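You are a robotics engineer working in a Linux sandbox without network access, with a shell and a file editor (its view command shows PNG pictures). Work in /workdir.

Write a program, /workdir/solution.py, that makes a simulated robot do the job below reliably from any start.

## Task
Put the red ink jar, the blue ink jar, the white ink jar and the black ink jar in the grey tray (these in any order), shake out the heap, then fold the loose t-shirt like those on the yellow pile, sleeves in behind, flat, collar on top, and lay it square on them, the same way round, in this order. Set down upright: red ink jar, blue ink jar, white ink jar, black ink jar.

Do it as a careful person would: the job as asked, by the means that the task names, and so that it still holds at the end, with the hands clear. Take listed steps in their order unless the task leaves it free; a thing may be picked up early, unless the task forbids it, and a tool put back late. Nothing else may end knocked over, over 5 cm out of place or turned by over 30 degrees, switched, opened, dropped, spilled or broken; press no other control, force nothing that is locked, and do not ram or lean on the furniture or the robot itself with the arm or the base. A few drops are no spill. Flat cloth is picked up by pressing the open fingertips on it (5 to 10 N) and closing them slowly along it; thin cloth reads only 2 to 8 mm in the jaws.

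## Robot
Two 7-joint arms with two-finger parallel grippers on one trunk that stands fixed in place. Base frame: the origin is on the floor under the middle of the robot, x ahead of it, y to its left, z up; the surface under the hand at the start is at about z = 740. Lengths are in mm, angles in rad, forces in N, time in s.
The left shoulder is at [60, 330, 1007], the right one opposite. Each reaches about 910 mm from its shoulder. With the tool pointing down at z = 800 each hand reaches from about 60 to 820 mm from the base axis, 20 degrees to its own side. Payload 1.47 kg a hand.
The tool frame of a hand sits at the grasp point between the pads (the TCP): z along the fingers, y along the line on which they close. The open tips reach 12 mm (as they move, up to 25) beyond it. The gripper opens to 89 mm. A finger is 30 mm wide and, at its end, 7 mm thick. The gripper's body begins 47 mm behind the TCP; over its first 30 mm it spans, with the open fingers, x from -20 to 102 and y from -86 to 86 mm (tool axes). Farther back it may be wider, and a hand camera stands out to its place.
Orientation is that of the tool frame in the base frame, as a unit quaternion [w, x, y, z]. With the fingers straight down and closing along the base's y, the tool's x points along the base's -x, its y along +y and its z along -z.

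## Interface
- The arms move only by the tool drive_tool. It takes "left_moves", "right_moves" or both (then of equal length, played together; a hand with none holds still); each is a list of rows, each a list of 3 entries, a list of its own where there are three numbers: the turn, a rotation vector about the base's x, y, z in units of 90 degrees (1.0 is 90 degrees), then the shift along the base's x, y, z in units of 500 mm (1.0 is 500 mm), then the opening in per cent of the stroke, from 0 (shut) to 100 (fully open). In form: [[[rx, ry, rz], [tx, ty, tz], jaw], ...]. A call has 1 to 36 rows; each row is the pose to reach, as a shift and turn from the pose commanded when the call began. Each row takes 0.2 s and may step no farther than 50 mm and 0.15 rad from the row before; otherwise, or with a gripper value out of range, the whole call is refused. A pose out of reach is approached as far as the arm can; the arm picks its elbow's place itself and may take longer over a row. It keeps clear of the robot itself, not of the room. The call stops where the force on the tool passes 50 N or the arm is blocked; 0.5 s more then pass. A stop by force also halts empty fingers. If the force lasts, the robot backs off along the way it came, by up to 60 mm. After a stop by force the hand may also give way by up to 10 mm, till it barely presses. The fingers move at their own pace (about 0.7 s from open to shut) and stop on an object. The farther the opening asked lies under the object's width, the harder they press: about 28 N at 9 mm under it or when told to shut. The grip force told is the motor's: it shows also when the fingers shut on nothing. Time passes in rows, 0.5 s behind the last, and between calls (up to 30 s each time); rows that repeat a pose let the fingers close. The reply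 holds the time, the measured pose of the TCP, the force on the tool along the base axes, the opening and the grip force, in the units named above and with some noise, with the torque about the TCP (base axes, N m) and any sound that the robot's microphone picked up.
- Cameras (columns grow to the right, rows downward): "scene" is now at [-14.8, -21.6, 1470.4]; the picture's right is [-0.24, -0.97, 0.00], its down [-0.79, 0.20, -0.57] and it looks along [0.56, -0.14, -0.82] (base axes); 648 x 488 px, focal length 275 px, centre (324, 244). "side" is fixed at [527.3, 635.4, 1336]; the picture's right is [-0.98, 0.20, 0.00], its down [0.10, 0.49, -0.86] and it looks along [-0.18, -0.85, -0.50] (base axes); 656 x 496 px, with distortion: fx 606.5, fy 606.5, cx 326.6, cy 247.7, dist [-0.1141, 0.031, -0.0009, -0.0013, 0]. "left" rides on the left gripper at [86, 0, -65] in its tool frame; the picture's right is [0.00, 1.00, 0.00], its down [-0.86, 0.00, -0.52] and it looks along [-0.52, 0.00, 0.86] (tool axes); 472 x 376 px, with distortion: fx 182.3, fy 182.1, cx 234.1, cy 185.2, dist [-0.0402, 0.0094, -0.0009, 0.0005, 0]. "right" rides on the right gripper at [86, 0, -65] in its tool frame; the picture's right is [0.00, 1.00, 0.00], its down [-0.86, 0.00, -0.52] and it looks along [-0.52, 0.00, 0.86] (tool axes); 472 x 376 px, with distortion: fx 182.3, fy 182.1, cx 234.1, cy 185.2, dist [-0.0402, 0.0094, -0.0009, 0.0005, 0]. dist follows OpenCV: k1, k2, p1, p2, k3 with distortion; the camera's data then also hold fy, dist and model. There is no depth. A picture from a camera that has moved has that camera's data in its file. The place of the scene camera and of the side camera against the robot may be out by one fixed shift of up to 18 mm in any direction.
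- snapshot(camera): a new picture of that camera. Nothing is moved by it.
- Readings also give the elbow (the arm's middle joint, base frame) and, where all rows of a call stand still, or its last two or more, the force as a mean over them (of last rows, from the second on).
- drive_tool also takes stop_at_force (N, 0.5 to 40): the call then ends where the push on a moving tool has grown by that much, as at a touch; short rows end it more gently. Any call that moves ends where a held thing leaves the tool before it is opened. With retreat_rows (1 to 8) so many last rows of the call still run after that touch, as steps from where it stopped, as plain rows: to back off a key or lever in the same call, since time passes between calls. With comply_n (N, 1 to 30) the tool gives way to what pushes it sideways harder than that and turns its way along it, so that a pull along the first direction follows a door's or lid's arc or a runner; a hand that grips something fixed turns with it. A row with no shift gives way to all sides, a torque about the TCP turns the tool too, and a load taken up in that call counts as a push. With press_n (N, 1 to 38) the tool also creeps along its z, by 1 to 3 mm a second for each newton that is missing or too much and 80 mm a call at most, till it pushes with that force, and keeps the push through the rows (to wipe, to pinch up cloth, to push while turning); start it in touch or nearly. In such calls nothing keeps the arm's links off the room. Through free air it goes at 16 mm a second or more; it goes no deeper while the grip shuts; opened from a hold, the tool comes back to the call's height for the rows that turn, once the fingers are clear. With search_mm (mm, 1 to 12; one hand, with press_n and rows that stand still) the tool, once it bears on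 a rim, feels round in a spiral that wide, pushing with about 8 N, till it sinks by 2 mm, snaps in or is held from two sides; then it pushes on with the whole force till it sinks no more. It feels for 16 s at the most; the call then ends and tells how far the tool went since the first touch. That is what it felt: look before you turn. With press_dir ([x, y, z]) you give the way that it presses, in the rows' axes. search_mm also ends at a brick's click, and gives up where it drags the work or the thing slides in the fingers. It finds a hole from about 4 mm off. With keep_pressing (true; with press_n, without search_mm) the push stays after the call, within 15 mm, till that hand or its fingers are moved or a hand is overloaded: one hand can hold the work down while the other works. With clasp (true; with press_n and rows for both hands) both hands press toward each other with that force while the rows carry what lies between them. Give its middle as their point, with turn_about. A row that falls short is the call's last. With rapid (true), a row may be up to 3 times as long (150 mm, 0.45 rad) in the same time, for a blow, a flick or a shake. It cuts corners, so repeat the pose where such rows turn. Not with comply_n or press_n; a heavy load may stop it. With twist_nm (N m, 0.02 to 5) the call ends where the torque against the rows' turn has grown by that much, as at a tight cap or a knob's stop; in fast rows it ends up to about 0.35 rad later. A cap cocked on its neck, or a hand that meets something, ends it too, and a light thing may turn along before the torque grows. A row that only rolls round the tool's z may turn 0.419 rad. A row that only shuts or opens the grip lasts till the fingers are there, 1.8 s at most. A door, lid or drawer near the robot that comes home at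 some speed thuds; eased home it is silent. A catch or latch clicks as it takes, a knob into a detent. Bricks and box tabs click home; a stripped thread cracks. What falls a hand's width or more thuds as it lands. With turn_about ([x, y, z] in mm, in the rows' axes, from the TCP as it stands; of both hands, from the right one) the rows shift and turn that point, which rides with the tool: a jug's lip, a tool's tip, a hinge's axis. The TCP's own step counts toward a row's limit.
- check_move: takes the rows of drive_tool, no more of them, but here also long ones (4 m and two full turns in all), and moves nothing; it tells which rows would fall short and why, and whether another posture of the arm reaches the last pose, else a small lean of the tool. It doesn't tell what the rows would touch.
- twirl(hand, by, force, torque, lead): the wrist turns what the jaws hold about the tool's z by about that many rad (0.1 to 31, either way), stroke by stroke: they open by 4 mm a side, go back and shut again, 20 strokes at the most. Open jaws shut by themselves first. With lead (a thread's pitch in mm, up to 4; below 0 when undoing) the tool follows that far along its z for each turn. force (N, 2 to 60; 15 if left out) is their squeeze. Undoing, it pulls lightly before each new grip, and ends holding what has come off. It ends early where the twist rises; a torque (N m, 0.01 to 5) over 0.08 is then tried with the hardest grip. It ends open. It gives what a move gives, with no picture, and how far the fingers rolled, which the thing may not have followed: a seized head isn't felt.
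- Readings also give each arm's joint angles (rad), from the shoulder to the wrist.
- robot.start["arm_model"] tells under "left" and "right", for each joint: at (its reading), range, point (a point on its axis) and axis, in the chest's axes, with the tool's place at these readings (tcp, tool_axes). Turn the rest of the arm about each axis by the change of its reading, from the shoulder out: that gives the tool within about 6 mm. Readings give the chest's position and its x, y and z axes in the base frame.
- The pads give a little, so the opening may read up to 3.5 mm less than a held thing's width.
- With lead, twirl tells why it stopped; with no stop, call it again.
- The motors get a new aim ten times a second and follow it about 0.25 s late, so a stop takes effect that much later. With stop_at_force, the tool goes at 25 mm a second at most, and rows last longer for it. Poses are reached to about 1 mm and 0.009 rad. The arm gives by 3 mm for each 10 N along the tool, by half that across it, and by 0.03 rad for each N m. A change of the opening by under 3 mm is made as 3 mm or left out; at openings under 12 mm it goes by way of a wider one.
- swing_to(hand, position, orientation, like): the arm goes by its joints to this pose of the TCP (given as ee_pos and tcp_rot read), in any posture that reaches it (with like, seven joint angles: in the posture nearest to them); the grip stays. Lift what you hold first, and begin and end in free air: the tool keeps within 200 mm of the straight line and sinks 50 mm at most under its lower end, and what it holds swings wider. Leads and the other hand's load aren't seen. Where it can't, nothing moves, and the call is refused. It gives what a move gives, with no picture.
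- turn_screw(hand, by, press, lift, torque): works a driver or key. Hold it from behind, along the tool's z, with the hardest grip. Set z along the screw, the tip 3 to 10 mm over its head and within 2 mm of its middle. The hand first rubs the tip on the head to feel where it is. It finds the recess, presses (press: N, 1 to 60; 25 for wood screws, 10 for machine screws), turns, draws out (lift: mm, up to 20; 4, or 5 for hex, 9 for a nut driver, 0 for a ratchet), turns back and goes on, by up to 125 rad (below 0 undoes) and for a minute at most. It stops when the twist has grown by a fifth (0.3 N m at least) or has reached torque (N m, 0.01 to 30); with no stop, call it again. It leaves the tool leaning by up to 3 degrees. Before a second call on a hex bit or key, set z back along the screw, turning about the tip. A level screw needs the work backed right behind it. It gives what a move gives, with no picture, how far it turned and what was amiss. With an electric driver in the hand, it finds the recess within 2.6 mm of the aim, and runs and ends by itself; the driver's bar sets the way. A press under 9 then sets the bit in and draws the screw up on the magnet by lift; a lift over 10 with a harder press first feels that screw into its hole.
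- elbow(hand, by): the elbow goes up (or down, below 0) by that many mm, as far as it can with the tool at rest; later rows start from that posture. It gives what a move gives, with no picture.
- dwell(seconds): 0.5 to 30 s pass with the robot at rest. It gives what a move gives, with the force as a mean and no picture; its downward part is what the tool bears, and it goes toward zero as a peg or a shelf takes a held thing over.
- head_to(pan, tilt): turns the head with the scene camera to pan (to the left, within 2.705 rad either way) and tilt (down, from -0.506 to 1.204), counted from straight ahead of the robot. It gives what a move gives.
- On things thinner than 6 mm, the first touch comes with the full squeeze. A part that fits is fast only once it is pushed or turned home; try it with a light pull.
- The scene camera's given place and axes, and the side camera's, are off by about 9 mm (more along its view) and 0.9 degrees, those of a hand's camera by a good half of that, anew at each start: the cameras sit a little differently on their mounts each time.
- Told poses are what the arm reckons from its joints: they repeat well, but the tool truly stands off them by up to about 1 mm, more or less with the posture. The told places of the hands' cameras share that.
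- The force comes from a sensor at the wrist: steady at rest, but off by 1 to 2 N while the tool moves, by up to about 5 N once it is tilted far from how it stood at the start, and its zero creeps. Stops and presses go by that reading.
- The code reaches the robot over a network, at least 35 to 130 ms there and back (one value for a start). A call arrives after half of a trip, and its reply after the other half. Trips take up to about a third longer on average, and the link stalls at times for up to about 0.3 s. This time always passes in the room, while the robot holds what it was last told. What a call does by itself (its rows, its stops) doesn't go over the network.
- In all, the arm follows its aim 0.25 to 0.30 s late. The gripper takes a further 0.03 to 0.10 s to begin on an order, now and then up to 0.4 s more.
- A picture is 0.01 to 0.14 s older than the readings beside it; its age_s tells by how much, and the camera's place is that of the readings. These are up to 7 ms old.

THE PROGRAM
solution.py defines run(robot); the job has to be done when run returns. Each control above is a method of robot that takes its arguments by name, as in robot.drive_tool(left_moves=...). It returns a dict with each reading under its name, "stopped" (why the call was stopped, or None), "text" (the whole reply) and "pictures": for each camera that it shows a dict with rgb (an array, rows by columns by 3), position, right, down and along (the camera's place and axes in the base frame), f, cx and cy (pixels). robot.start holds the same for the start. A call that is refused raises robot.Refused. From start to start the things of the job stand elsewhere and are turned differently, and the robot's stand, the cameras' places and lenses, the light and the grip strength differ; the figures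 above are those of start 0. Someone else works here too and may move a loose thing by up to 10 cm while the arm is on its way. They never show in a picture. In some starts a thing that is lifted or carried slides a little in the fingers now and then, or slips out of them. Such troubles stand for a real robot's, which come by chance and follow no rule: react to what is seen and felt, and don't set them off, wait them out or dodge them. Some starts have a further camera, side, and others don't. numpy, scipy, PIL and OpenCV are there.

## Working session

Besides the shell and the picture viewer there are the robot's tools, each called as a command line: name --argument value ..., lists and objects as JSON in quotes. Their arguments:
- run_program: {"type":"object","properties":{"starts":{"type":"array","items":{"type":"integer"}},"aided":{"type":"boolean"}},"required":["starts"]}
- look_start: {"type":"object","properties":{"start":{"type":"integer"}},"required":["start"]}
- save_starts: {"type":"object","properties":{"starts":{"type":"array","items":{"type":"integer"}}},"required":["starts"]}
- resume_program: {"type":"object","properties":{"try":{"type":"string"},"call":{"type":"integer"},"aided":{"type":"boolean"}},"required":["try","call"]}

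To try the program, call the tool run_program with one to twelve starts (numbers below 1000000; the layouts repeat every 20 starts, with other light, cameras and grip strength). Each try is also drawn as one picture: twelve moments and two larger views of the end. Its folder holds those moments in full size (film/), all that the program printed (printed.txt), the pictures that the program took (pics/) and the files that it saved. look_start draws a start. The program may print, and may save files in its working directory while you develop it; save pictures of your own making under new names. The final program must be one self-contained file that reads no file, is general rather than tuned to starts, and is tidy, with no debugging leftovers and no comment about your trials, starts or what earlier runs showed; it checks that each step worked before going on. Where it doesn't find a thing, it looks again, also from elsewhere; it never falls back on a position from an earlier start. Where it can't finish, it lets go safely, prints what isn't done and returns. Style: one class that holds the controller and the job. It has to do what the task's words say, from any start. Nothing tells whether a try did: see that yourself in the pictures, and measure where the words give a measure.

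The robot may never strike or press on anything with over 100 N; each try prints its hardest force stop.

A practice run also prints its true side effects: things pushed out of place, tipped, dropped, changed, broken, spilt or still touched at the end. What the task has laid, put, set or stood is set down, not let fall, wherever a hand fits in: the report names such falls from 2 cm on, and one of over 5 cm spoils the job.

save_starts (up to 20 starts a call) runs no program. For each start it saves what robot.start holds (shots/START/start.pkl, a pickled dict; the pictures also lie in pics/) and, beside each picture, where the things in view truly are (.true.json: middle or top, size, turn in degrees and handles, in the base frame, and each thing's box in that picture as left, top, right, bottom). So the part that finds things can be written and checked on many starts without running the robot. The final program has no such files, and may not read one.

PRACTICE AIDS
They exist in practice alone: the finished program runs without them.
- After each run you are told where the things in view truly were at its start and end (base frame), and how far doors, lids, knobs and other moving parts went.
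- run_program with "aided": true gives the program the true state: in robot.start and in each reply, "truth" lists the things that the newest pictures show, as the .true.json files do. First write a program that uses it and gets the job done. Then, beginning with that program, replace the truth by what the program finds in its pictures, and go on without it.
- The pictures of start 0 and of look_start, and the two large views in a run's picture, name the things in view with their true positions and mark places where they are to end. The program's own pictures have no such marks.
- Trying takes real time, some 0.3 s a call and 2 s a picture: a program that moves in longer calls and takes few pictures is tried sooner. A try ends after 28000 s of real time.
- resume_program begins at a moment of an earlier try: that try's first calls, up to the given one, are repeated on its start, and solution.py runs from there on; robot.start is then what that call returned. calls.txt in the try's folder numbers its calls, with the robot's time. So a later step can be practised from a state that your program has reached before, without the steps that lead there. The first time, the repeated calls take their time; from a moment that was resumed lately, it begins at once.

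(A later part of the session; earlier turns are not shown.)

```bash
cd /workdir; cat src/d_pile.py src/e_shake.py
```

```text
    # ---------------------------------------------------------------------- pile

    @staticmethod
    def shows_print(piece):
        return min(len(piece["red"]), len(piece["blue"])) * PIXEL ** 2 > 150

    def find_pile(self):
        """The rough place of the pile: the piece of cloth that shows the most of a print."""
        for spot in ((520, 330), (520, 120), (680, 400), (420, 500)):
            picture = self.look_from("left", self.viewpoint("left", np.add(spot, [60, 0]), 420, lean=(10, 0)))
            pieces = [piece for piece in self.cloth_pieces(picture, self.table["left"] + 35, spot, 400)
                      if self.shows_print(piece) and not piece["cut"]]
            if pieces:
                return max(pieces, key=lambda piece: len(piece["print"]))["centre"]
        return None

    def find_sails(self, picture, centre, z):
        pieces = [piece for piece in self.cloth_pieces(picture, z, centre, 170) if self.shows_print(piece)]
        return [pieces[0][colour].mean(0) for colour in ("red", "blue")] if pieces else None

    def rectangle(self, piece, ahead):
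        """The rectangle of a folded shirt whose collar lies roughly toward `ahead`."""
        outline, centre = piece["outline"], piece["centre"]
        stations, right, left = self.profile(outline, centre, ahead, self.left_of(ahead), -75, 65)
        across, near, _ = self.profile(outline, centre, self.left_of(ahead), ahead, -60, 60)
        slope = np.mean([self.fit_line(stations, right)[0], self.fit_line(stations, left)[0],
                         -self.fit_line(across, near)[0]])
        ahead = self.unit(ahead + slope * self.left_of(ahead))
        aside = self.left_of(ahead)
        _, right, left = np.median(self.profile(outline, centre, ahead, aside, -75, 65), 1)
        _, near, far = self.profile(outline, centre, aside, ahead, -70, 70)
        near, far = np.median(near), np.percentile(far, 85)
        return {"centre": centre + aside * (left + right) / 2 + ahead * (near + far) / 2, "ahead": ahead,
                "width": left - right, "length": far - near}

    def folded_shirt(self, centre, z):
        """Look straight down on a folded shirt that shows its print, and measure it."""
        for offset in ((25, 0), (-20, 40), (70, -40)):
            picture = self.look_from("left", self.viewpoint("left", centre + offset, 330, lean=(12, 0)))
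            pieces = [piece for piece in self.cloth_pieces(picture, z, centre, 250)
                      if self.shows_print(piece) and not piece["cut"]]
            if pieces:
                piece = min(pieces, key=lambda piece: np.linalg.norm(piece["centre"] - centre))
                ahead = self.heading(self.bearing(piece["red"].mean(0) - piece["blue"].mean(0)) - 90)
                return dict(piece, **self.rectangle(piece, self.rectangle(piece, ahead)["ahead"]))
        return None

    def measure_pile(self):
        """Feel the pile's height, correct the left camera on its print, and measure it."""
        for _ in range(3):
            centre = self.find_pile()
            if centre is None:
                return False
            self.move({"left": [self.tips_at("left", centre, 75, 180)]}, FAST)
            top = self.touch("left", 65)
            if top and self.calibrate("left", centre, top, lambda picture: self.find_sails(picture, centre, top)):
                self.pile = self.folded_shirt(centre, top - 8)
            if self.pile:
                self.pile["top"] = top
                return True
        return False

    def pile_footprint(self, margin):
        ahead = self.pile["ahead"] * (self.pile["length"] / 2 + margin)
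        aside = self.left_of(self.pile["ahead"]) * (self.pile["width"] / 2 + margin)
        return self.pile["centre"] + np.array([ahead + aside, ahead - aside, -ahead - aside, aside - ahead])

    # --------------------------------------------------------- handling of cloth

    def pinch(self, grasps, jaw=36.0, height=0.0, over=70.0):
        """Press the open fingertips on cloth and close them.  A grasp is the spot where they meet,
        the yaw, the lean, and the side from which one finger sweeps in while the other stays."""
        approach, close = {}, {}
        for hand, (spot, yaw, lean, sweep) in grasps.items():
            start = spot + sweep * jaw / 2
            approach[hand] = [self.tips_at(hand, start, z, yaw, lean, jaw) for z in (over, height + 14)]
            close[hand] = ([self.tips_at(hand, start, z, yaw, lean, jaw) for z in (height + 7, height, height)]
                           + [self.tips_at(hand, spot, height, yaw, lean)] * 3)
        if self.move(approach, FAST) and self.move(close) and self.holds_cloth(grasps):
            return True
        self.let_go(dict.fromkeys(grasps, np.zeros(2)))
        return False

    def edge_grasp(self, hand, edge, outward, near_yaw, bite=18.0, lean=(0, 0)):
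        lean = self.reach_lean(hand, edge, lean=lean, line=self.left_of(outward), most=32)
        return edge - outward * bite, self.yaw_along(outward, near_yaw), lean, outward

    def let_go(self, ways, jaw=30.0, back=10.0):
        """Open the fingers and draw each hand away to the side on which the cloth's edge is to fall."""
        paths = {}
        for hand, way in ways.items():
            xy, height = self.tips(hand)
            paths[hand] = [self.tips_at(hand, xy + way * (jaw / 2 + away), height + rise, self.aim[hand][3],
                                        self.aim[hand][4:6], jaw)
                           for away, rise in ((0, 1), (0, 1), (back, 22), (back, 65))]
        self.move(paths)

    def take_edge(self, grasps, turn, **options):
        """Pinch both ends of an edge that is turned by an angle from lying across the lane."""
        self.grip_yaw = {hand: grasp[1] - turn for hand, grasp in grasps.items()}
        return self.pinch(grasps, **options)

    def holding(self, middle, height, half, turn=0.0, lean=0.0):
        """Poses of both hands on an edge that is turned by an angle from lying across the lane."""
        poses = {}
        for hand in HANDS:
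            xy = np.array(middle) + SIDE[hand] * half * self.heading(90 + turn)
            tilt = self.reach_lean(hand, xy, height, lean * self.heading(turn))
            poses[hand] = self.tips_at(hand, xy, height, self.grip_yaw[hand] + turn, tilt)
        return poses

    def sweep(self, stages, step=45.0):
        """Take both hands through their stages; True if they got through and still hold the cloth."""
        return self.move({hand: [stage[hand] for stage in stages] for hand in HANDS}, step) and self.holds_cloth(HANDS)

    def look_at_shirt(self, z=3.0):
        """The loose shirt as seen from above, or None."""
        for offset in ((0, 0), (-70, 0), (70, -60), (20, 110)):
            spot = np.array([550, self.lane]) + offset
            picture = self.look_from("left", self.viewpoint("left", spot, 530, lean=(11, 0)))
            pieces = self.cloth_pieces(picture, self.table["left"] + z, spot, 420, self.pile_footprint(12))
            if pieces and not pieces[0]["cut"]:
                return pieces[0]
        return None

    # --------------------------------------------------------------- shaking out

    def corners(self, outline):
        """Indices of the convex corners of an outline that runs counter-clockwise."""
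        before = np.roll(outline, 24, 0) - outline
        after = np.roll(outline, -24, 0) - outline
        angle = (self.bearing(before.T) - self.bearing(after.T)) % 360
        sharpest = np.min([np.roll(angle, shift) for shift in range(-14, 15)], 0)
        return np.flatnonzero((angle == sharpest) & (angle < 130))

    def find_hem(self, shirt):
        """The hem's two corners, counter-clockwise, if it lies free: a straight edge between square corners."""
        outline = shirt["outline"]
        corners = self.corners(outline)
        best, hem = 1.0, None
        for first in corners:
            rolled = np.roll(outline, -first, 0)
            for last in (corners - first) % len(outline):
                chord = rolled[last] - rolled[0]
                if not HEM_WIDTH[0] < np.linalg.norm(chord) < HEM_WIDTH[1]:
                    continue
                inward = self.left_of(self.unit(chord))
                bow = np.abs((rolled[:last] - rolled[0]) @ inward).max()
                sides = (rolled[-40] - rolled[0], rolled[(last + 40) % len(rolled)] - rolled[last])
                skew = max(np.degrees(np.arccos(np.clip(self.unit(side) @ inward, -1, 1))) for side in sides)
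                if max(bow / 28, skew / 35) < best:
                    best, hem = max(bow / 28, skew / 35), (rolled[0], rolled[last])
        return hem

    def shirt_frame(self, origin, along, **sizes):
        """A shirt's frame: the hem's middle, the way to the collar, and the way across toward the robot's left."""
        along = self.unit(along)
        return dict(sizes, origin=origin, along=along, across=self.left_of(along) * np.sign(along[0]))

    def flat_frame(self, shirt, hem):
        """The frame of a shirt that lies open, with its half width and its length; else None."""
        frame = self.shirt_frame(np.mean(hem, 0), self.left_of(hem[1] - hem[0]))
        stations, low, high = self.profile(shirt["outline"], frame["origin"], frame["along"], frame["across"], 15, 200)
        if len(stations) < 35:
            return None
        slope, offset = self.fit_line(stations, (low + high) / 2)
        frame = self.shirt_frame(self.place(frame, offset, 0), frame["along"] + slope * frame["across"],
                                 half=np.median(high - low) / 2)
        frame["length"] = ((shirt["outline"] - frame["origin"]) @ frame["along"]).max()
        _, low, high = self.profile(shirt["outline"], frame["origin"], frame["along"], frame["across"], 15, frame["length"] - 80)
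        whole = min(-low.max(), high.min()) > frame["half"] - 16 and 2 * frame["half"] > HEM_WIDTH[0] + 25
        return frame if whole and SHIRT_LENGTH[0] < frame["length"] < SHIRT_LENGTH[1] else None

    def farthest_ends(self, shirt):
        """The two points of an outline that lie farthest apart, the left one first."""
        hull = cv2.convexHull(shirt["outline"].astype(np.float32))[:, 0].astype(float)
        spans = np.linalg.norm(hull[:, None] - hull, axis=-1)
        return sorted(hull[list(np.unravel_index(spans.argmax(), spans.shape))], key=lambda xy: -xy[1])

    def print_side(self, shirt, left):
        """1 if the print shows with its red sail toward `left`, -1 if the other way round, 0 if it does not show."""
        return self.shows_print(shirt) and np.sign((shirt["red"].mean(0) - shirt["blue"].mean(0)) @ left)

    def stretch_by_ends(self, ends, bite):
        """Take two ends of the shirt, lift them and draw them apart till it is taut; returns half the span."""
        line = self.unit(ends[0] - ends[1])
        turn = (self.bearing(line) + 90) % 360 - 180
        grasps = {hand: self.edge_grasp(hand, end, SIDE[hand] * line, 180 + turn, bite) for hand, end in zip(HANDS, ends)}
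        if not self.take_edge(grasps, turn, jaw=bite + 7, height=3, over=130):
            return None
        middle, half = np.mean(ends, 0), max(np.linalg.norm(ends[0] - ends[1]) / 2 - bite, 110)
        self.sweep([self.holding(middle + ([520, self.lane] - middle) * part, 280 * part ** 0.5, half, turn * (1 - part))
                    for part in (0.25, 0.5, 0.75, 1)], 80)
        self.move({hand: [self.shifted(hand, dy=SIDE[hand] * (260 - half))] for hand in HANDS}, 5, stop_at_force=4)
        return (self.tips("left")[0][1] - self.tips("right")[0][1]) / 2 - 5

    def faces_away(self):
        """Whether the head's camera sees that the shirt between the hands has its back to the robot."""
        xy, height = self.tips("left")
        pieces = self.cloth_pieces(self.snapshot("scene"), self.table["left"] + height - 60, (xy[0], self.lane), 170)
        self.log('  sails', [(len(p['red']), len(p['blue']), self.print_side(p, [0, 1])) for p in pieces])
        return bool(pieces) and self.print_side(pieces[0], [0, 1]) < 0

    def change_hands(self):
        """Turn the stretched shirt by a quarter and set it down; returns its ends for the opposite hands."""
        line = self.lane - 85
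        self.sweep([self.holding((525, self.lane + 75 * turn / 90), 290, 170, turn) for turn in (0, 30, 60, 90)]
                   + [self.holding((525, line + 40 * steps), 8 + 68 * steps, 155, 90) for steps in (3, 2, 1, 0)], 80)
        spots = [self.tips(hand)[0] for hand in HANDS[::-1]]
        self.let_go({hand: np.array([-SIDE[hand], 0]) for hand in HANDS})
        shirt = self.look_at_shirt()
        if shirt is None:
            return None
        near = [shirt["outline"][np.linalg.norm(shirt["outline"] - spot, axis=1) < 70] for spot in spots]
        if not all(map(len, near)):
            return None
        return [points[(way * points[:, 0]).argmax()] for way, points in zip((1, -1), near)]

    def spread_by_ends(self, ends, turn_round=False):
        """Stretch and shake the shirt between two of its ends, and lay it down with its print up."""
        half = self.stretch_by_ends(ends, 38)
        if half and (turn_round or self.faces_away()):
            ends = self.change_hands()
            half = ends and self.stretch_by_ends(ends, self.P.get('tbite', 30))
        if not half:
            return
        high, low = (self.holding((375, self.lane), height, half) for height in (365, 305))
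        lay = [self.holding((385 + 40 * i, self.lane), 315 - 43.3 * i, half - 3 * i) for i in range(7)]
        last = [self.holding((x, self.lane), height, half - 20) for x, height in ((650, 32), (675, 10))]
        self.sweep([high, high, low, high, high] + lay + last, 80)
        self.let_go({hand: np.array([0, SIDE[hand]]) for hand in HANDS}, back=0)

    def turn_over_by_hem(self, hem, face_up):
        """Hang the shirt from its hem, shake it, and lay it along the lane on its other face."""
        corners = dict(zip(HANDS, hem if face_up else hem[::-1]))
        line = self.unit(corners["left"] - corners["right"])
        outward = -self.left_of(self.unit(hem[1] - hem[0]))
        turn = (self.bearing(line) + 90) % 360 - 180
        grasps = {hand: self.edge_grasp(hand, corner - SIDE[hand] * line * 14, outward, (90 if turn > 25 else 270) + turn)
                  for hand, corner in corners.items()}
        if not self.take_edge(grasps, turn):
            return
        middle, half = np.mean(hem, 0), np.linalg.norm(hem[1] - hem[0]) / 2 - 13
        lift = [self.holding(middle + ([500, self.lane] - middle) * part, 5 + 200 * part, half, turn * (1 - part))
                for part in (0.25, 0.5, 0.75, 1)]
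        way = 1 if face_up else -1
        stations = [(570, 465), (570, 425), (570, 465), (570, 465), (510, 465), (460, 465), (410, 465), (377, 455), (353, 445),
                    (330, 435), (330, 435), (340, 417), (350, 400), (385, 372)]
        stations += [(420 + 270 * i / 7, 345 - 295 * i / 7) for i in range(8)] + [(712, 28), (733, 7)]
        self.sweep(lift + [self.holding((540 + way * (x - 540), self.lane), height, half, lean=10 * way * (way > 0 or height < 200))
                           for x, height in stations], 90)
        self.let_go(dict.fromkeys(HANDS, np.array([way, 0.0])))

    def sleeves_out(self, shirt, frame):
        return all(self.reach_out(shirt, frame, side)[1].max() > frame["half"] + 55 for side in (1, -1))

    def shake_out(self):
        """Work the heap until the shirt lies open along the lane, face down and with its collar near."""
        turns = 0
        for _ in range(10):
            shirt = self.look_at_shirt()
            if shirt is None:
                return None
            hem = self.find_hem(shirt)
            if hem is None:
                self.spread_by_ends(self.farthest_ends(shirt))
                continue
            left = self.unit(hem[0] - hem[1])
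            face_up = self.print_side(shirt, left) > 0
            frame = None if self.shows_print(shirt) else self.flat_frame(shirt, hem)
            if frame and frame["along"][0] < -0.97 and (turns > 2 or self.sleeves_out(shirt, frame)):
                return shirt, frame
            if left[1] * (1 if face_up else -1) > -0.1:
                self.turn_over_by_hem(hem, face_up)
                turns += 1
            else:
                sides = shirt["outline"] @ (left * np.sign(left[1]))
                self.spread_by_ends(shirt["outline"][[sides.argmax(), sides.argmin()]], turn_round=True)
        return None
```

```bash
cd /workdir; cat src/f_fold.py dev/x.py dev/params.py dev/hook.py dev/mock.py dev/t_mock.py dev/kin.py dev/seq.py dev/stages.py dev/view.py dev/mont.py; cat dev/lg.sh dev/build.sh dev/ed.py
```

```text
    # ------------------------------------------------------------------- folding

    @staticmethod
    def place(frame, across, along):
        return frame["origin"] + across * frame["across"] + along * frame["along"]

    def arc(self, hand, grasp, end, lean, rise, rows, early=1):
        """Poses that carry pinched cloth over a fold, low enough to leave it slack."""
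        start, yaw, first_lean, _ = grasp
        peak = 0.375 * np.linalg.norm(end - start)
        poses = []
        for part in np.arange(1, rows + 1) / rows:
            done = (part + np.sin(np.pi * part / 2) ** 2) / 2
            poses.append(self.tips_at(hand, start + (end - start) * done, peak * np.sin(np.pi * part) + rise * part,
                                      yaw, first_lean + (lean - first_lean) * min(1, early * done)))
        return poses

    def reach_out(self, shirt, frame, side):
        """How far the outline reaches to one side, at stations from the hem to the shoulder."""
        stations, _, reach = self.profile(shirt["outline"], frame["origin"], frame["along"], side * frame["across"], 15, 375)
        return stations, reach

    def side_grasp(self, hand, frame, side, reach, station, crease):
        """A grasp at a side of the shirt, the place to carry it to, and the lean to end with."""
        outward, ahead = side * frame["across"], -frame["along"]
        P = self.P
        if hand == "right" and side > 0 and P.get('left') == 'cross':
            grasp = self.place(frame, side * (reach - 14), station), self.yaw_along(ahead, 270), outward * 28, np.zeros(2)
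            travel, flip = 2 * (reach - 14 - P.get('eff', 20) - crease), P.get('rflip', 8)
        else:
            grasp = self.edge_grasp(hand, self.place(frame, side * reach, station), outward, 180, lean=ahead * 22 * (hand == "left"))
            travel, flip = 2 * (reach - 18 - crease), P.get('hemflip', 0) if hand == "left" else P.get('sflip', 20)
        end = grasp[0] - outward * travel
        lean = outward * (grasp[2] @ outward + flip) + ahead * 22 * (hand == "left")
        return grasp, end, self.reach_lean(hand, end - 30 * outward, lean=lean, line=ahead)

    def fold_side(self, shirt, frame, side, crease):
        """Fold one side in with its sleeve: the left hand has the hem's corner, the right one the sleeve."""
        stations, reach = self.reach_out(shirt, frame, side)
        tip = reach[stations > 250].max()
        sleeve = np.median(stations[(stations > 250) & (reach > tip - 6)])
        ends = {"left": (np.median(reach[stations < 40]), 18), "right": (tip - 3, sleeve)}
        self.log('  ends', np.round(list(ends.values())).tolist())
        plans = {hand: self.side_grasp(hand, frame, side, *end, crease) for hand, end in ends.items()}
        rise = {"left": 7, "right": 10 if side < 0 else 15}
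        paths = {hand: self.arc(hand, grasp, end, lean, rise[hand], 8) for hand, (grasp, end, lean) in plans.items()}
        if side > 0 and self.P.get('left') == 'stag':
            self.move({"left": [self.pose(480, 560, self.table["left"] + 260, jaw=36)]}, FAST)
            if not self.pinch({"right": plans["right"][0]}):
                return False
            grasp, end, lean = plans["right"]
            paths["right"] = self.arc("right", grasp, end, lean, rise["right"], 8, early=4)
            paths["right"][0] = paths["right"][1]
            self.move({"right": paths["right"][:1]})
            self.move({"left": [self.tips_at("left", plans["left"][0][0], 150, *plans["left"][0][1:3], 36)]}, FAST)
            if not self.pinch({"left": plans["left"][0]}):
                self.let_go({"right": side * frame["across"]})
                return False
        elif not self.pinch({hand: plan[0] for hand, plan in plans.items()}):
            return False
        folded = self.move(paths) and self.holds_cloth(HANDS)
        self.let_go(dict.fromkeys(HANDS, -side * frame["across"]))
        return folded

    def refit(self, shirt, frame, side):
        """The frame again, from the hem and a side that is still open."""
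        stations, _, reach = self.profile(shirt["outline"], frame["origin"], frame["along"], side * frame["across"], 25, 200)
        slope, offset = self.fit_line(stations, side * (reach - frame["half"]))
        frame = dict(frame, **self.shirt_frame(self.place(frame, offset, 0), frame["along"] + slope * frame["across"]))
        hem = np.median(self.profile(shirt["outline"], frame["origin"], side * frame["across"], frame["along"], 0, 130)[1])
        return dict(frame, origin=self.place(frame, 0, hem))

    def strip_frame(self, shirt, frame):
        """The frame of the strip that is left when both sides are folded in."""
        stations, low, high = self.profile(shirt["outline"], frame["origin"], frame["along"], frame["across"], 20, 380)
        self.log('  strip', low[::12].round().tolist(), high[::12].round().tolist())
        slope, offset = self.fit_line(stations, (low + high) / 2)
        frame = self.shirt_frame(self.place(frame, offset, 0), frame["along"] + slope * frame["across"],
                                 half=np.median(high - low) / 2, spread=np.ptp(high - low))
        _, hem, collar = self.profile(shirt["outline"], frame["origin"], frame["across"], frame["along"], -70, 70)
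        return dict(frame, origin=self.place(frame, 0, np.median(hem)), length=np.percentile(collar, 85) - np.median(hem))

    def fold_in_half(self, shirt, frame):
        """Carry the strip's collar over to its hem, so that the part with the collar is as long as the pile."""
        outward = frame["along"]
        crease = frame["length"] - self.length - 10
        grasps = {}
        for hand in HANDS:
            across = SIDE[hand] * (frame["half"] - 24)
            ends = self.profile(shirt["outline"], frame["origin"], frame["across"], frame["along"], across - 10, across + 10)
            edge = self.place(frame, across, np.median(ends[2]))
            grasps[hand] = self.edge_grasp(hand, edge, outward, 180 + 90 * SIDE[hand], bite=self.P.get('hbite', 24))
        if not self.pinch(grasps, jaw=44, height=1):
            return False
        paths = {}
        for hand, grasp in grasps.items():
            end = grasp[0] - 2 * outward * ((grasp[0] - frame["origin"]) @ outward - crease)
            lean = self.reach_lean(hand, end - 30 * outward, lean=-outward * self.P.get('hlean', 25), line=outward)
            paths[hand] = self.arc(hand, grasp, end, lean, 12, 12)
        folded = self.move(paths) and self.holds_cloth(HANDS)
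        self.let_go(dict.fromkeys(HANDS, -outward), 35)
        return folded

    def lay_on_pile(self, packet):
        """Hang the folded shirt from the corners of its fold and draw it onto the pile, collar first."""
        P, pile = self.P, self.pile
        bite, half = P.get('cbite', 28), packet["width"] / 2 - P.get('cin', 22)
        fold = packet["centre"] - packet["ahead"] * packet["length"] / 2
        turn = self.bearing(packet["ahead"])
        grasps = {hand: self.edge_grasp(hand, fold + SIDE[hand] * half * self.left_of(packet["ahead"]), -packet["ahead"],
                                        180 + 90 * SIDE[hand], bite) for hand in HANDS}
        if not self.take_edge(grasps, turn, jaw=bite + 22, height=P.get('cheight', 4)):
            return False
        hang, top = packet["length"] - bite, pile["top"] - self.table["left"]
        high = hang + top + 25
        start = fold + packet["ahead"] * bite
        stages = [self.holding(start + packet["ahead"] * hang * 0.4 * part, high * part, half, turn, 15 * part)
                  for part in (0.1, 0.3, 0.65, 1)]
        self.sweep(stages)
        self.shot('hang')
        ahead, turn = pile["ahead"], self.bearing(pile["ahead"])
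        near = pile["centre"] - ahead * (packet["length"] / 2 - bite)
        aside = self.left_of(ahead)
        run = hang + P.get('over', 0)
        while run > hang / 2 and not self.reaches("right", near + ahead * run - aside * half, hang + top,
                                                  self.reach_lean("right", near + ahead * run - aside * half, hang + top, ahead * 15)):
            run -= 5
        self.log('  run', round(run), round(hang))
        over = self.holding(near + ahead * run, high, half, turn, 15)
        self.sweep([over, over])
        self.shot('over')
        stages = []
        for part in np.arange(0, 11) / 10:
            bulge = P.get('bulge', 0.3) * part * (1 - part)
            stages.append(self.holding(near + ahead * min(run, max(run, hang) * (1 - part - bulge)), top + 4 + hang * (1 - part + bulge), half, turn,
                                       15 + (P.get('drop', 20) - 15) * part))
        laid = self.sweep(stages)
        self.shot('down')
        self.let_go(dict.fromkeys(HANDS, -ahead), 30, back=P.get('back', 15))
        return laid

    def run(self):
        P = self.P
        self.state.update(self.robot.head_to(pan=0.1, tilt=0.85))
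        self.park()
        self.feel_table({'left': np.array([350., 230]), 'right': np.array([350., -40])})
        self.log('table', self.table)
        self.log('pile', self.measure_pile(), self.mount['left'].round(2), self.brief(self.pile), self.tr('folded yellow t-shirt'))
        self.lane = P.get('lane', self.pile_footprint(0)[2][1] - 272)
        self.log('lane', self.lane)
        self.length = P.get('len', 219)
        shirt, frame = self.shake_out()
        self.log('flat', self.brief(frame), self.tr())
        crease = P.get('crease', 93)
        for side in (-1, 1):
            for _ in range(2):
                ok = self.fold_side(shirt, frame, side, crease)
                shirt = self.look_at_shirt(5)
                frame = self.refit(shirt, frame, 1) if side < 0 or not ok else self.strip_frame(shirt, frame)
                self.log('side', side, ok, self.brief(frame), self.tr())
                if ok: break
        self.snapshot('side')
        ok = self.fold_in_half(shirt, frame)
        shirt = self.look_at_shirt(12)
        ahead = -frame['along']
        packet = self.rectangle(shirt, self.rectangle(shirt, ahead)['ahead'])
        self.log('half', ok, self.brief(packet), self.tr())
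        self.snapshot('side')
        ok = self.lay_on_pile(packet)
        res = self.folded_shirt(self.pile['centre'], self.pile['top'] + 10)
        self.log('laid', ok, self.brief(res), self.tr(), self.tr('folded yellow t-shirt'))
        self.park(); self.snapshot('scene')
        self.look_from('right', self.viewpoint('right', self.pile['centre'] + [-30, -250], 200, 260, (8, 36)))
        self.park()

PARAMS = {0: dict(), 1: dict(left='stag'), 2: dict(left='cross'), 3: dict(left='stag', hemflip=12, over=25), 8: dict(hemflip=12, sflip=5, cbite=36), 10: dict(left='cross', drop=35), 12: dict(left='stag', sflip=30, drop=35, cbite=36),
          4: dict(lane=85), 6: dict(left='stag', over=25), 7: dict(left='cross', tbite=38), 9: dict(left='stag', hemflip=25), 11: dict(tbite=22, hlean=15)}


import time, traceback
LOG = open('log.txt', 'w')
IDS={(408, -345): 0, (468, -407): 1, (432, -324): 2, (428, -320): 3, (353, -299): 4, (393, -345): 5, (446, -400): 6, (425, -429): 7, (431, -424): 8, (425, -476): 9, (463, -398): 10, (485, -378): 11, (415, -372): 12, (456, -426): 13, (412, -423): 14, (429, -416): 15, (407, -400): 16, (401, -409): 17, (461, -427): 18, (376, -270): 19}
class Dev(Job):
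    def __init__(self, robot):
        self.t0 = time.time(); self.truth = {}; self.calls = 0
        super().__init__(robot)
        p = robot.start['right_ee_pos']
        self.k = min(IDS.items(), key=lambda kv: np.hypot(kv[0][0]-p[0], kv[0][1]-p[1]))[1]
        self.P = PARAMS.get(self.k, {})
    def log(self, *a): print(f"[{self.state['time_s']:.1f} w{time.time()-self.t0:.0f}]", *a, file=LOG, flush=True)
    def brief(self, d): return None if d is None else {k: np.round(v, 3 if k in ('ahead','along') else 1).tolist() for k, v in d.items() if np.size(v) <= 2 and k not in ('across','cut','red','blue','print')}
    def tr(self, name='yellow t-shirt'):
        t = self.truth.get(name); return t and {k: v for k, v in t.items() if k not in ('name', 'box')}
    def shot(self, what): self.snapshot('scene'); self.snapshot('side'); self.log(what, self.tr())
    def snapshot(self, camera):
        p = super().snapshot(camera)
        for t in self.state.get('truth', []): self.truth[t['name']] = t
        return p
    def play(self, tracks, options):
        import sys
        ok = super().play(tracks, options)
        f = sys._getframe(1); names = []
        while f and len(names) < 2:
            if f.f_code.co_name not in ('move', '<genexpr>', 'sweep'): names.append(f.f_code.co_name)
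            f = f.f_back
        if not ok or names[0] not in ('look_from',):
            self.log('   ', '<'.join(names), 'ok' if ok else 'SHORT', *[f"| {h[0].upper()} {self.measured(h, self.aim[h][3], 0)[:6].round().astype(int).tolist()} F{np.round(self.state[h+'_ft_force'],1).tolist()} o{self.state[h+'_opening']} g{self.state[h+'_grip_force']}" + ('' if ok else f" want {t[-1][:6].round().astype(int).tolist()}") for h, t in tracks.items()], (self.state['stopped'] or '')[:150], '' if ok or self.state['stopped'] else self.state['text'][:300].replace('\n', ' '))
        return ok
    def find_lids(self, picture, centre, half):
        l = super().find_lids(picture, centre, half)
        self.log('  lids err', {c: (xy - self.truth[c+' ink jar']['centre'][:2]).round().tolist() if c+' ink jar' in self.truth else xy.round().tolist() for c, xy in l.items()})
        return l
    def find_tray(self, picture, centre, half):
        t = super().find_tray(picture, centre, half)
        self.log('  tray', self.brief(t), self.tr('grey tray') and (self.tr('grey tray')['centre'], self.tr('grey tray')['yaw']))
        return t
    def find_hem(self, shirt):
        h = super().find_hem(shirt)
        self.log('  hem', h and np.round(h).tolist(), self.brief(shirt), self.tr())
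        return h
def run(robot):
    try: Dev(robot).run()
    except Exception: print(traceback.format_exc()[-900:]); print(traceback.format_exc(), file=LOG, flush=True)
import sys; sys.path.insert(0,'/workdir/dev'); sys.path.insert(0,'/workdir')
import numpy as np, os
from view import *
from scipy.spatial.transform import Rotation as Rot
os.makedirs('/tmp/mock',exist_ok=True); os.chdir('/tmp/mock')
import solution
class Mock:
    class Refused(Exception): pass
    def __init__(s,k=0):
        s.start=start(k); s.st=dict(s.start); s.t=0; s.pics=[]; s.cloth=3.0
    def drive_tool(s,left_moves=None,right_moves=None,rapid=False,**kw):
        for h,m in (('left',left_moves),('right',right_moves)):
            if m is None: continue
            assert 1<=len(m)<=36
            p0=np.array(s.st[h+'_ee_pos'],float); w,x,y,z=s.st[h+'_tcp_rot']; r0=Rot.from_quat([x,y,z,w]); pp,rp=p0,r0
            for r,t,j in m:
                p=p0+np.array(t)*500; R=Rot.from_rotvec(np.array(r)*np.pi/2)*r0
                assert np.linalg.norm(p-pp)<=(150 if rapid else 50) and (R*rp.inv()).magnitude()<=(.45 if rapid else .15),(h,p-pp,(R*rp.inv()).magnitude())
                fz=R.apply([0,0,1]); w_=p-fz*247-[60,330 if h=='left' else -330,1007]; d=np.hypot(w_@fz,np.linalg.norm(np.cross(w_,fz))-76)
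                if d>s.worst: print('   far',h,p.round(),round(d))
                pp,rp=p,R
            x,y,z,w=rp.as_quat(); s.st[h+'_ee_pos']=pp; s.st[h+'_tcp_rot']=[w,x,y,z]; s.st[h+'_opening']=max(j*.89,s.cloth)
        s.st['time_s']+=0.2*len(left_moves or right_moves)+0.6
        return dict(s.st,stopped=None)
    worst=642
    def snapshot(s,camera): return dict(s.st,pictures={camera:s.pics.pop(0) if s.pics else s.start['pictures'][camera]})
    def head_to(s,**k): return dict(s.st)
def P(p): return dict(p,mount=np.zeros(6),free=np.ones(p['rgb'].shape[:2],np.uint8))
import sys; sys.path.insert(0,'/workdir/dev')
from mock import *
J=solution.Dev(Mock(0)); J.length=219; J.lane=60; J.park()
half=[(160,0),(160,250),(190,262),(240,332),(178,365),(50,421),(0,402)]
pts=half+[(-u,a) for u,a in half[-2::-1]]
def mk(o,al):
    al=np.array(al,float); ac=np.array([al[1],-al[0]]); Q=np.array([np.array(o)+u*ac+a*al for u,a in pts])
    return {'outline':np.concatenate([np.linspace(Q[i],Q[(i+1)%len(Q)],int(np.linalg.norm(Q[i]-Q[(i+1)%len(Q)])/1.5),endpoint=False) for i in range(len(Q))])}
J.look_at_shirt=lambda z=3: {'outline':np.array([[730.,-25],[340,-25]])}
for away in (0,1):
    J.faces_away=lambda: away
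    J.spread_by_ends([np.array([470.,180]),np.array([590.,-20])]); J.park()
s=mk((400,68),(1,0)); J.turn_over_by_hem(J.find_hem(s),True); J.park()
s=mk((755,60),(-1,0)); h=J.find_hem(s); f=J.flat_frame(s,h); print(J.brief(f), J.sleeves_out(s,f))
J.turn_over_by_hem(h,False); J.park()
for left in ('edge','cross','stag'):
    J.P={'left':left}
    for side in(-1,1): print(side,J.fold_side(s,f,side,93)); J.park()
print(J.fold_in_half(s,dict(f,half=93))); J.park()
for c,a in(((505,425),3),((525,430),24),((490,410),-13)):
    J.pile=dict(centre=np.array(c,float),ahead=J.heading(a),top=780)
    print(J.lay_on_pile(dict(centre=np.array([670,60.]),ahead=np.array([1.,0]),length=219,width=185))); J.park()
import numpy as np, pickle
from scipy.spatial.transform import Rotation as Rot
from scipy.optimize import least_squares
from base0 import tool
S=pickle.load(open('/workdir/shots/0/start.pkl','rb'))
CH=np.array([0,0,1007.])
def rod(a,t):
    K=np.array([[0,-a[2],a[1]],[a[2],0,-a[0]],[-a[1],a[0],0]]); return np.eye(3)+np.sin(t)*K+(1-np.cos(t))*K@K
def fk(h,q,full=False):
    m=S['arm_model'][h]; R=np.eye(3); t=np.zeros(3); P=[];A=[]
    for i in range(7):
        a=np.array(m['axis'][i]); a=a/np.linalg.norm(a); p=np.array(m['point'][i])
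        P.append(R@p+t+CH); A.append(R@a)
        Ri=rod(a,q[i]-m['at'][i]); t=t+R@(p-Ri@p); R=R@Ri
    pos=R@np.array(m['tcp'])+t+CH; M=R@np.array(m['tool_axes']).T
    return (pos,M,np.array(P),np.array(A)) if full else (pos,M)
def ik(h,pos,rot,q0,it=60):
    q=np.array(q0,float); rg=np.array(S['arm_model'][h]['range']); T=rot.as_matrix()
    for _ in range(it):
        p,M,P,A=fk(h,q,True)
        e=np.r_[(pos-p)/300, Rot.from_matrix(T@M.T).as_rotvec()]
        if np.linalg.norm(e)<1e-3: break
        J=np.r_[np.cross(A,p-P).T/300, A.T]
        dq=J.T@np.linalg.solve(J@J.T+0.003*np.eye(6),e)
        q=np.clip(q+dq*min(1,0.4/np.abs(dq).max()),rg[:,0],rg[:,1])
    return q,np.linalg.norm(e[:3])*300,np.linalg.norm(e[3:])
if __name__=='__main__':
    print(fk('left',[1.621, -0.401, -1.738, 2.122, -0.475, 1.004, -3.002]))
    for h in ('left','right'):
        q=[0,0,0,1.3,0,1.3,0]; print(h,fk(h,q,True)[:3])
    for pitch,z in ((0,755),(20,755),(35,755),(0,1000),(0,1100),(45,1200),(45,1300),(60,1400),(90,1400),(90,1500)):
        out=[]
        for y in (-300,-200,-100,0,100,200,300,500):
            az=np.degrees(np.arctan2(y-330,500)); q=[-np.radians(az),0,0,1.3,0,1.3,0]; best=None
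            for x in range(300,950,20):
                az=np.degrees(np.arctan2(y-330,x-60))
                q2,ep,er=ik('left',np.array([x,y,z]),tool(az,-pitch)*Rot.from_euler('z',np.pi),q)
                if ep<2 and er<0.01: best=x; q=q2
            out.append((y,best))
        print(pitch,z,out)
import sys; sys.path.insert(0,'/workdir/dev')
from view import *
def views(r):
    fs=[f for f in pics(r,'left') if load(f)['position'][2]>1230]
    out=[]
    for f in fs:
        p=load(f)['position']
        if abs(p[0]-550)<12: out.append(f)
    return out
def show(runs,first=1,cols=7,res=2.5,out='/tmp/a.png'):
    ims=[]
    for r in runs:
        row=[lab(ortho(load(f),xr=(270,810),yr=(-230,340),res=res),r[4:]+' '+f.split('/')[-1][:3]) for f in views(r)[first:][:cols]]
        ims+=row+[np.zeros((10,10,3),np.uint8)]*(cols-len(row))
    mont(ims,out,cols)
if __name__=='__main__': show([f'{sys.argv[1]}_start{s}' for s in sys.argv[3:]],int(sys.argv[2]))
import sys,re; sys.path.insert(0,'/workdir/dev')
from view import *
def show(runs,out='/tmp/a.png',res=1.9,cols=6):
    ims=[]
    for r in runs:
        row=[]
        for f in pics(r,'left')[-cols-2:]:
            p=load(f); onpile=p['position'][1]>300
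            if onpile and row and last: continue
            last=onpile
            k=dict(z=795,xr=(330,690),yr=(260,600),res=res*340/500) if onpile else dict(xr=(280,810),yr=(-180,320),res=res)
            row.append(lab(ortho(p,**k),r[4:]+' '+f.split('/')[-1][:3]))
        row=row[-cols:]
        ims+=row+[np.zeros((10,10,3),np.uint8)]*(cols-len(row))
    mont(ims,out,cols)
if __name__=='__main__': show([f'{sys.argv[1]}_start{s}' for s in sys.argv[2:]])
import sys,glob,numpy as np,cv2
sys.path.insert(0,'/workdir/dev')
from cam import *; from mont import mont
def pics(d,cam=None): return [f for f in sorted(glob.glob(f'/workdir/runs/{d}/pics/*.png')) if '/000_' not in f and (cam is None or f.endswith(cam+'.png'))]
def lab(im,t): cv2.putText(im,t,(3,im.shape[0]-6),0,0.5,(255,255,0),1); return im
def crop(f,x0,x1,y0,y1,s=1): return lab(cv2.resize(cv2.imread(f)[y0:y1,x0:x1],None,fx=s,fy=s,interpolation=cv2.INTER_CUBIC),f.split('runs/')[1].replace('pics/',''))
def orth(f,**k): return lab(ortho(load(f),**k),f.split('runs/')[1].replace('pics/',''))
import sys, cv2, numpy as np
def mont(files,out,cols=4,scale=1.0):
    ims=[cv2.imread(f) if isinstance(f,str) else f for f in files]
    ims=[cv2.resize(i,None,fx=scale,fy=scale,interpolation=cv2.INTER_AREA if scale<1 else cv2.INTER_CUBIC) for i in ims]
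    h=max(i.shape[0] for i in ims); w=max(i.shape[1] for i in ims)
    rows=(len(ims)+cols-1)//cols
    M=np.zeros((rows*h,cols*w,3),np.uint8)
    for k,i in enumerate(ims):
        r,c=divmod(k,cols); M[r*h:r*h+i.shape[0],c*w:c*w+i.shape[1]]=i
        if isinstance(files[k],str): cv2.putText(M,files[k][-28:],(c*w+3,r*h+14),0,0.45,(0,255,0),1)
    cv2.imwrite(out,M)
if __name__=='__main__':
    mont(sys.argv[4:],sys.argv[1],int(sys.argv[2]),float(sys.argv[3]))
# usage: lg.sh run from-pattern to-pattern
sed -n "/$2/,/$3/p" /workdir/runs/$1/log.txt | sed -e "s/'//g; s/\.0\([],} ]\)/\1/g; s/, /,/g; s/  */ /g; s/ w[0-9]*\]/]/" | cut -c1-${4:-210}
cd /workdir; cat src/[a-f]_*.py dev/x.py dev/params.py dev/hook.py > solution.py; python -m py_compile solution.py
def sub(f,a,b):
    f='/workdir/'+f; s=open(f).read(); assert s.count(a)==1,(f,a,s.count(a)); open(f,'w').write(s.replace(a,b))
def between(f,a,b,new):
    f='/workdir/'+f; s=open(f).read(); i=s.index(a); j=s.index(b,i) if b else len(s); open(f,'w').write(s[:i]+new+s[j:])
```

```bash
cd /workdir; python dev/seq.py 010 0 7 8 11 4 6; cat dev/cam.py
```

```text
import numpy as np, cv2, pickle, json
def project(p,P):
    P=np.asarray(P,float); d=P-np.asarray(p['position'])
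    z=d@np.asarray(p['along']); z=np.where(z>1,z,np.nan)
    x=d@np.asarray(p['right'])/z; y=d@np.asarray(p['down'])/z
    if 'dist' in p:
        k1,k2,p1,p2,k3=p['dist']; r2=x*x+y*y; k=1+k1*r2+k2*r2**2+k3*r2**3
        x,y=x*k+2*p1*x*y+p2*(r2+2*x*x), y*k+p1*(r2+2*y*y)+2*p2*x*y
    return np.stack([p['f']*x+p['cx'],p.get('fy',p['f'])*y+p['cy']],-1)
def ortho(p,z=740,xr=(200,1000),yr=(-550,850),res=1.0,grid=True):
    xs=np.arange(xr[1],xr[0],-res); ys=np.arange(yr[1],yr[0],-res)
    X,Y=np.meshgrid(xs,ys,indexing='ij')
    uv=np.nan_to_num(project(p,np.stack([X,Y,np.full_like(X,z)],-1)),nan=-99).astype(np.float32)
    im=cv2.remap(np.ascontiguousarray(p['rgb'][...,::-1]),uv[...,0],uv[...,1],cv2.INTER_CUBIC)
    if grid:
        for x in range(int(np.ceil(xr[0]/100))*100,int(xr[1]),100):
            r=int((xr[1]-x)/res); cv2.line(im,(0,r),(12,r),(0,255,0),1); cv2.putText(im,str(x),(14,r+4),0,0.4,(0,255,0),1)
            for y in range(int(np.ceil(yr[0]/100))*100,int(yr[1]),100):
                c=int((yr[1]-y)/res); cv2.drawMarker(im,(c,r),(0,255,0),cv2.MARKER_CROSS,5,1)
        for y in range(int(np.ceil(yr[0]/100))*100,int(yr[1]),100):
            c=int((yr[1]-y)/res); cv2.putText(im,str(y),(c-12,12),0,0.4,(0,255,0),1)
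    return im
def load(f):
    p=json.load(open(f.replace('.png','.json'))); p['rgb']=cv2.imread(f)[...,::-1].copy()
    for k in ('position','right','down','along'): p[k]=np.array(p[k])
    return p
def start(s): return pickle.load(open(f'/workdir/shots/{s}/start.pkl','rb'))
def true(s,cam='scene'):
    t=json.load(open(f'/workdir/shots/{s}/pics/000_{cam}.true.json'))
    return {x['name']:x for x in (t if isinstance(t,list) else t['things'])}
```

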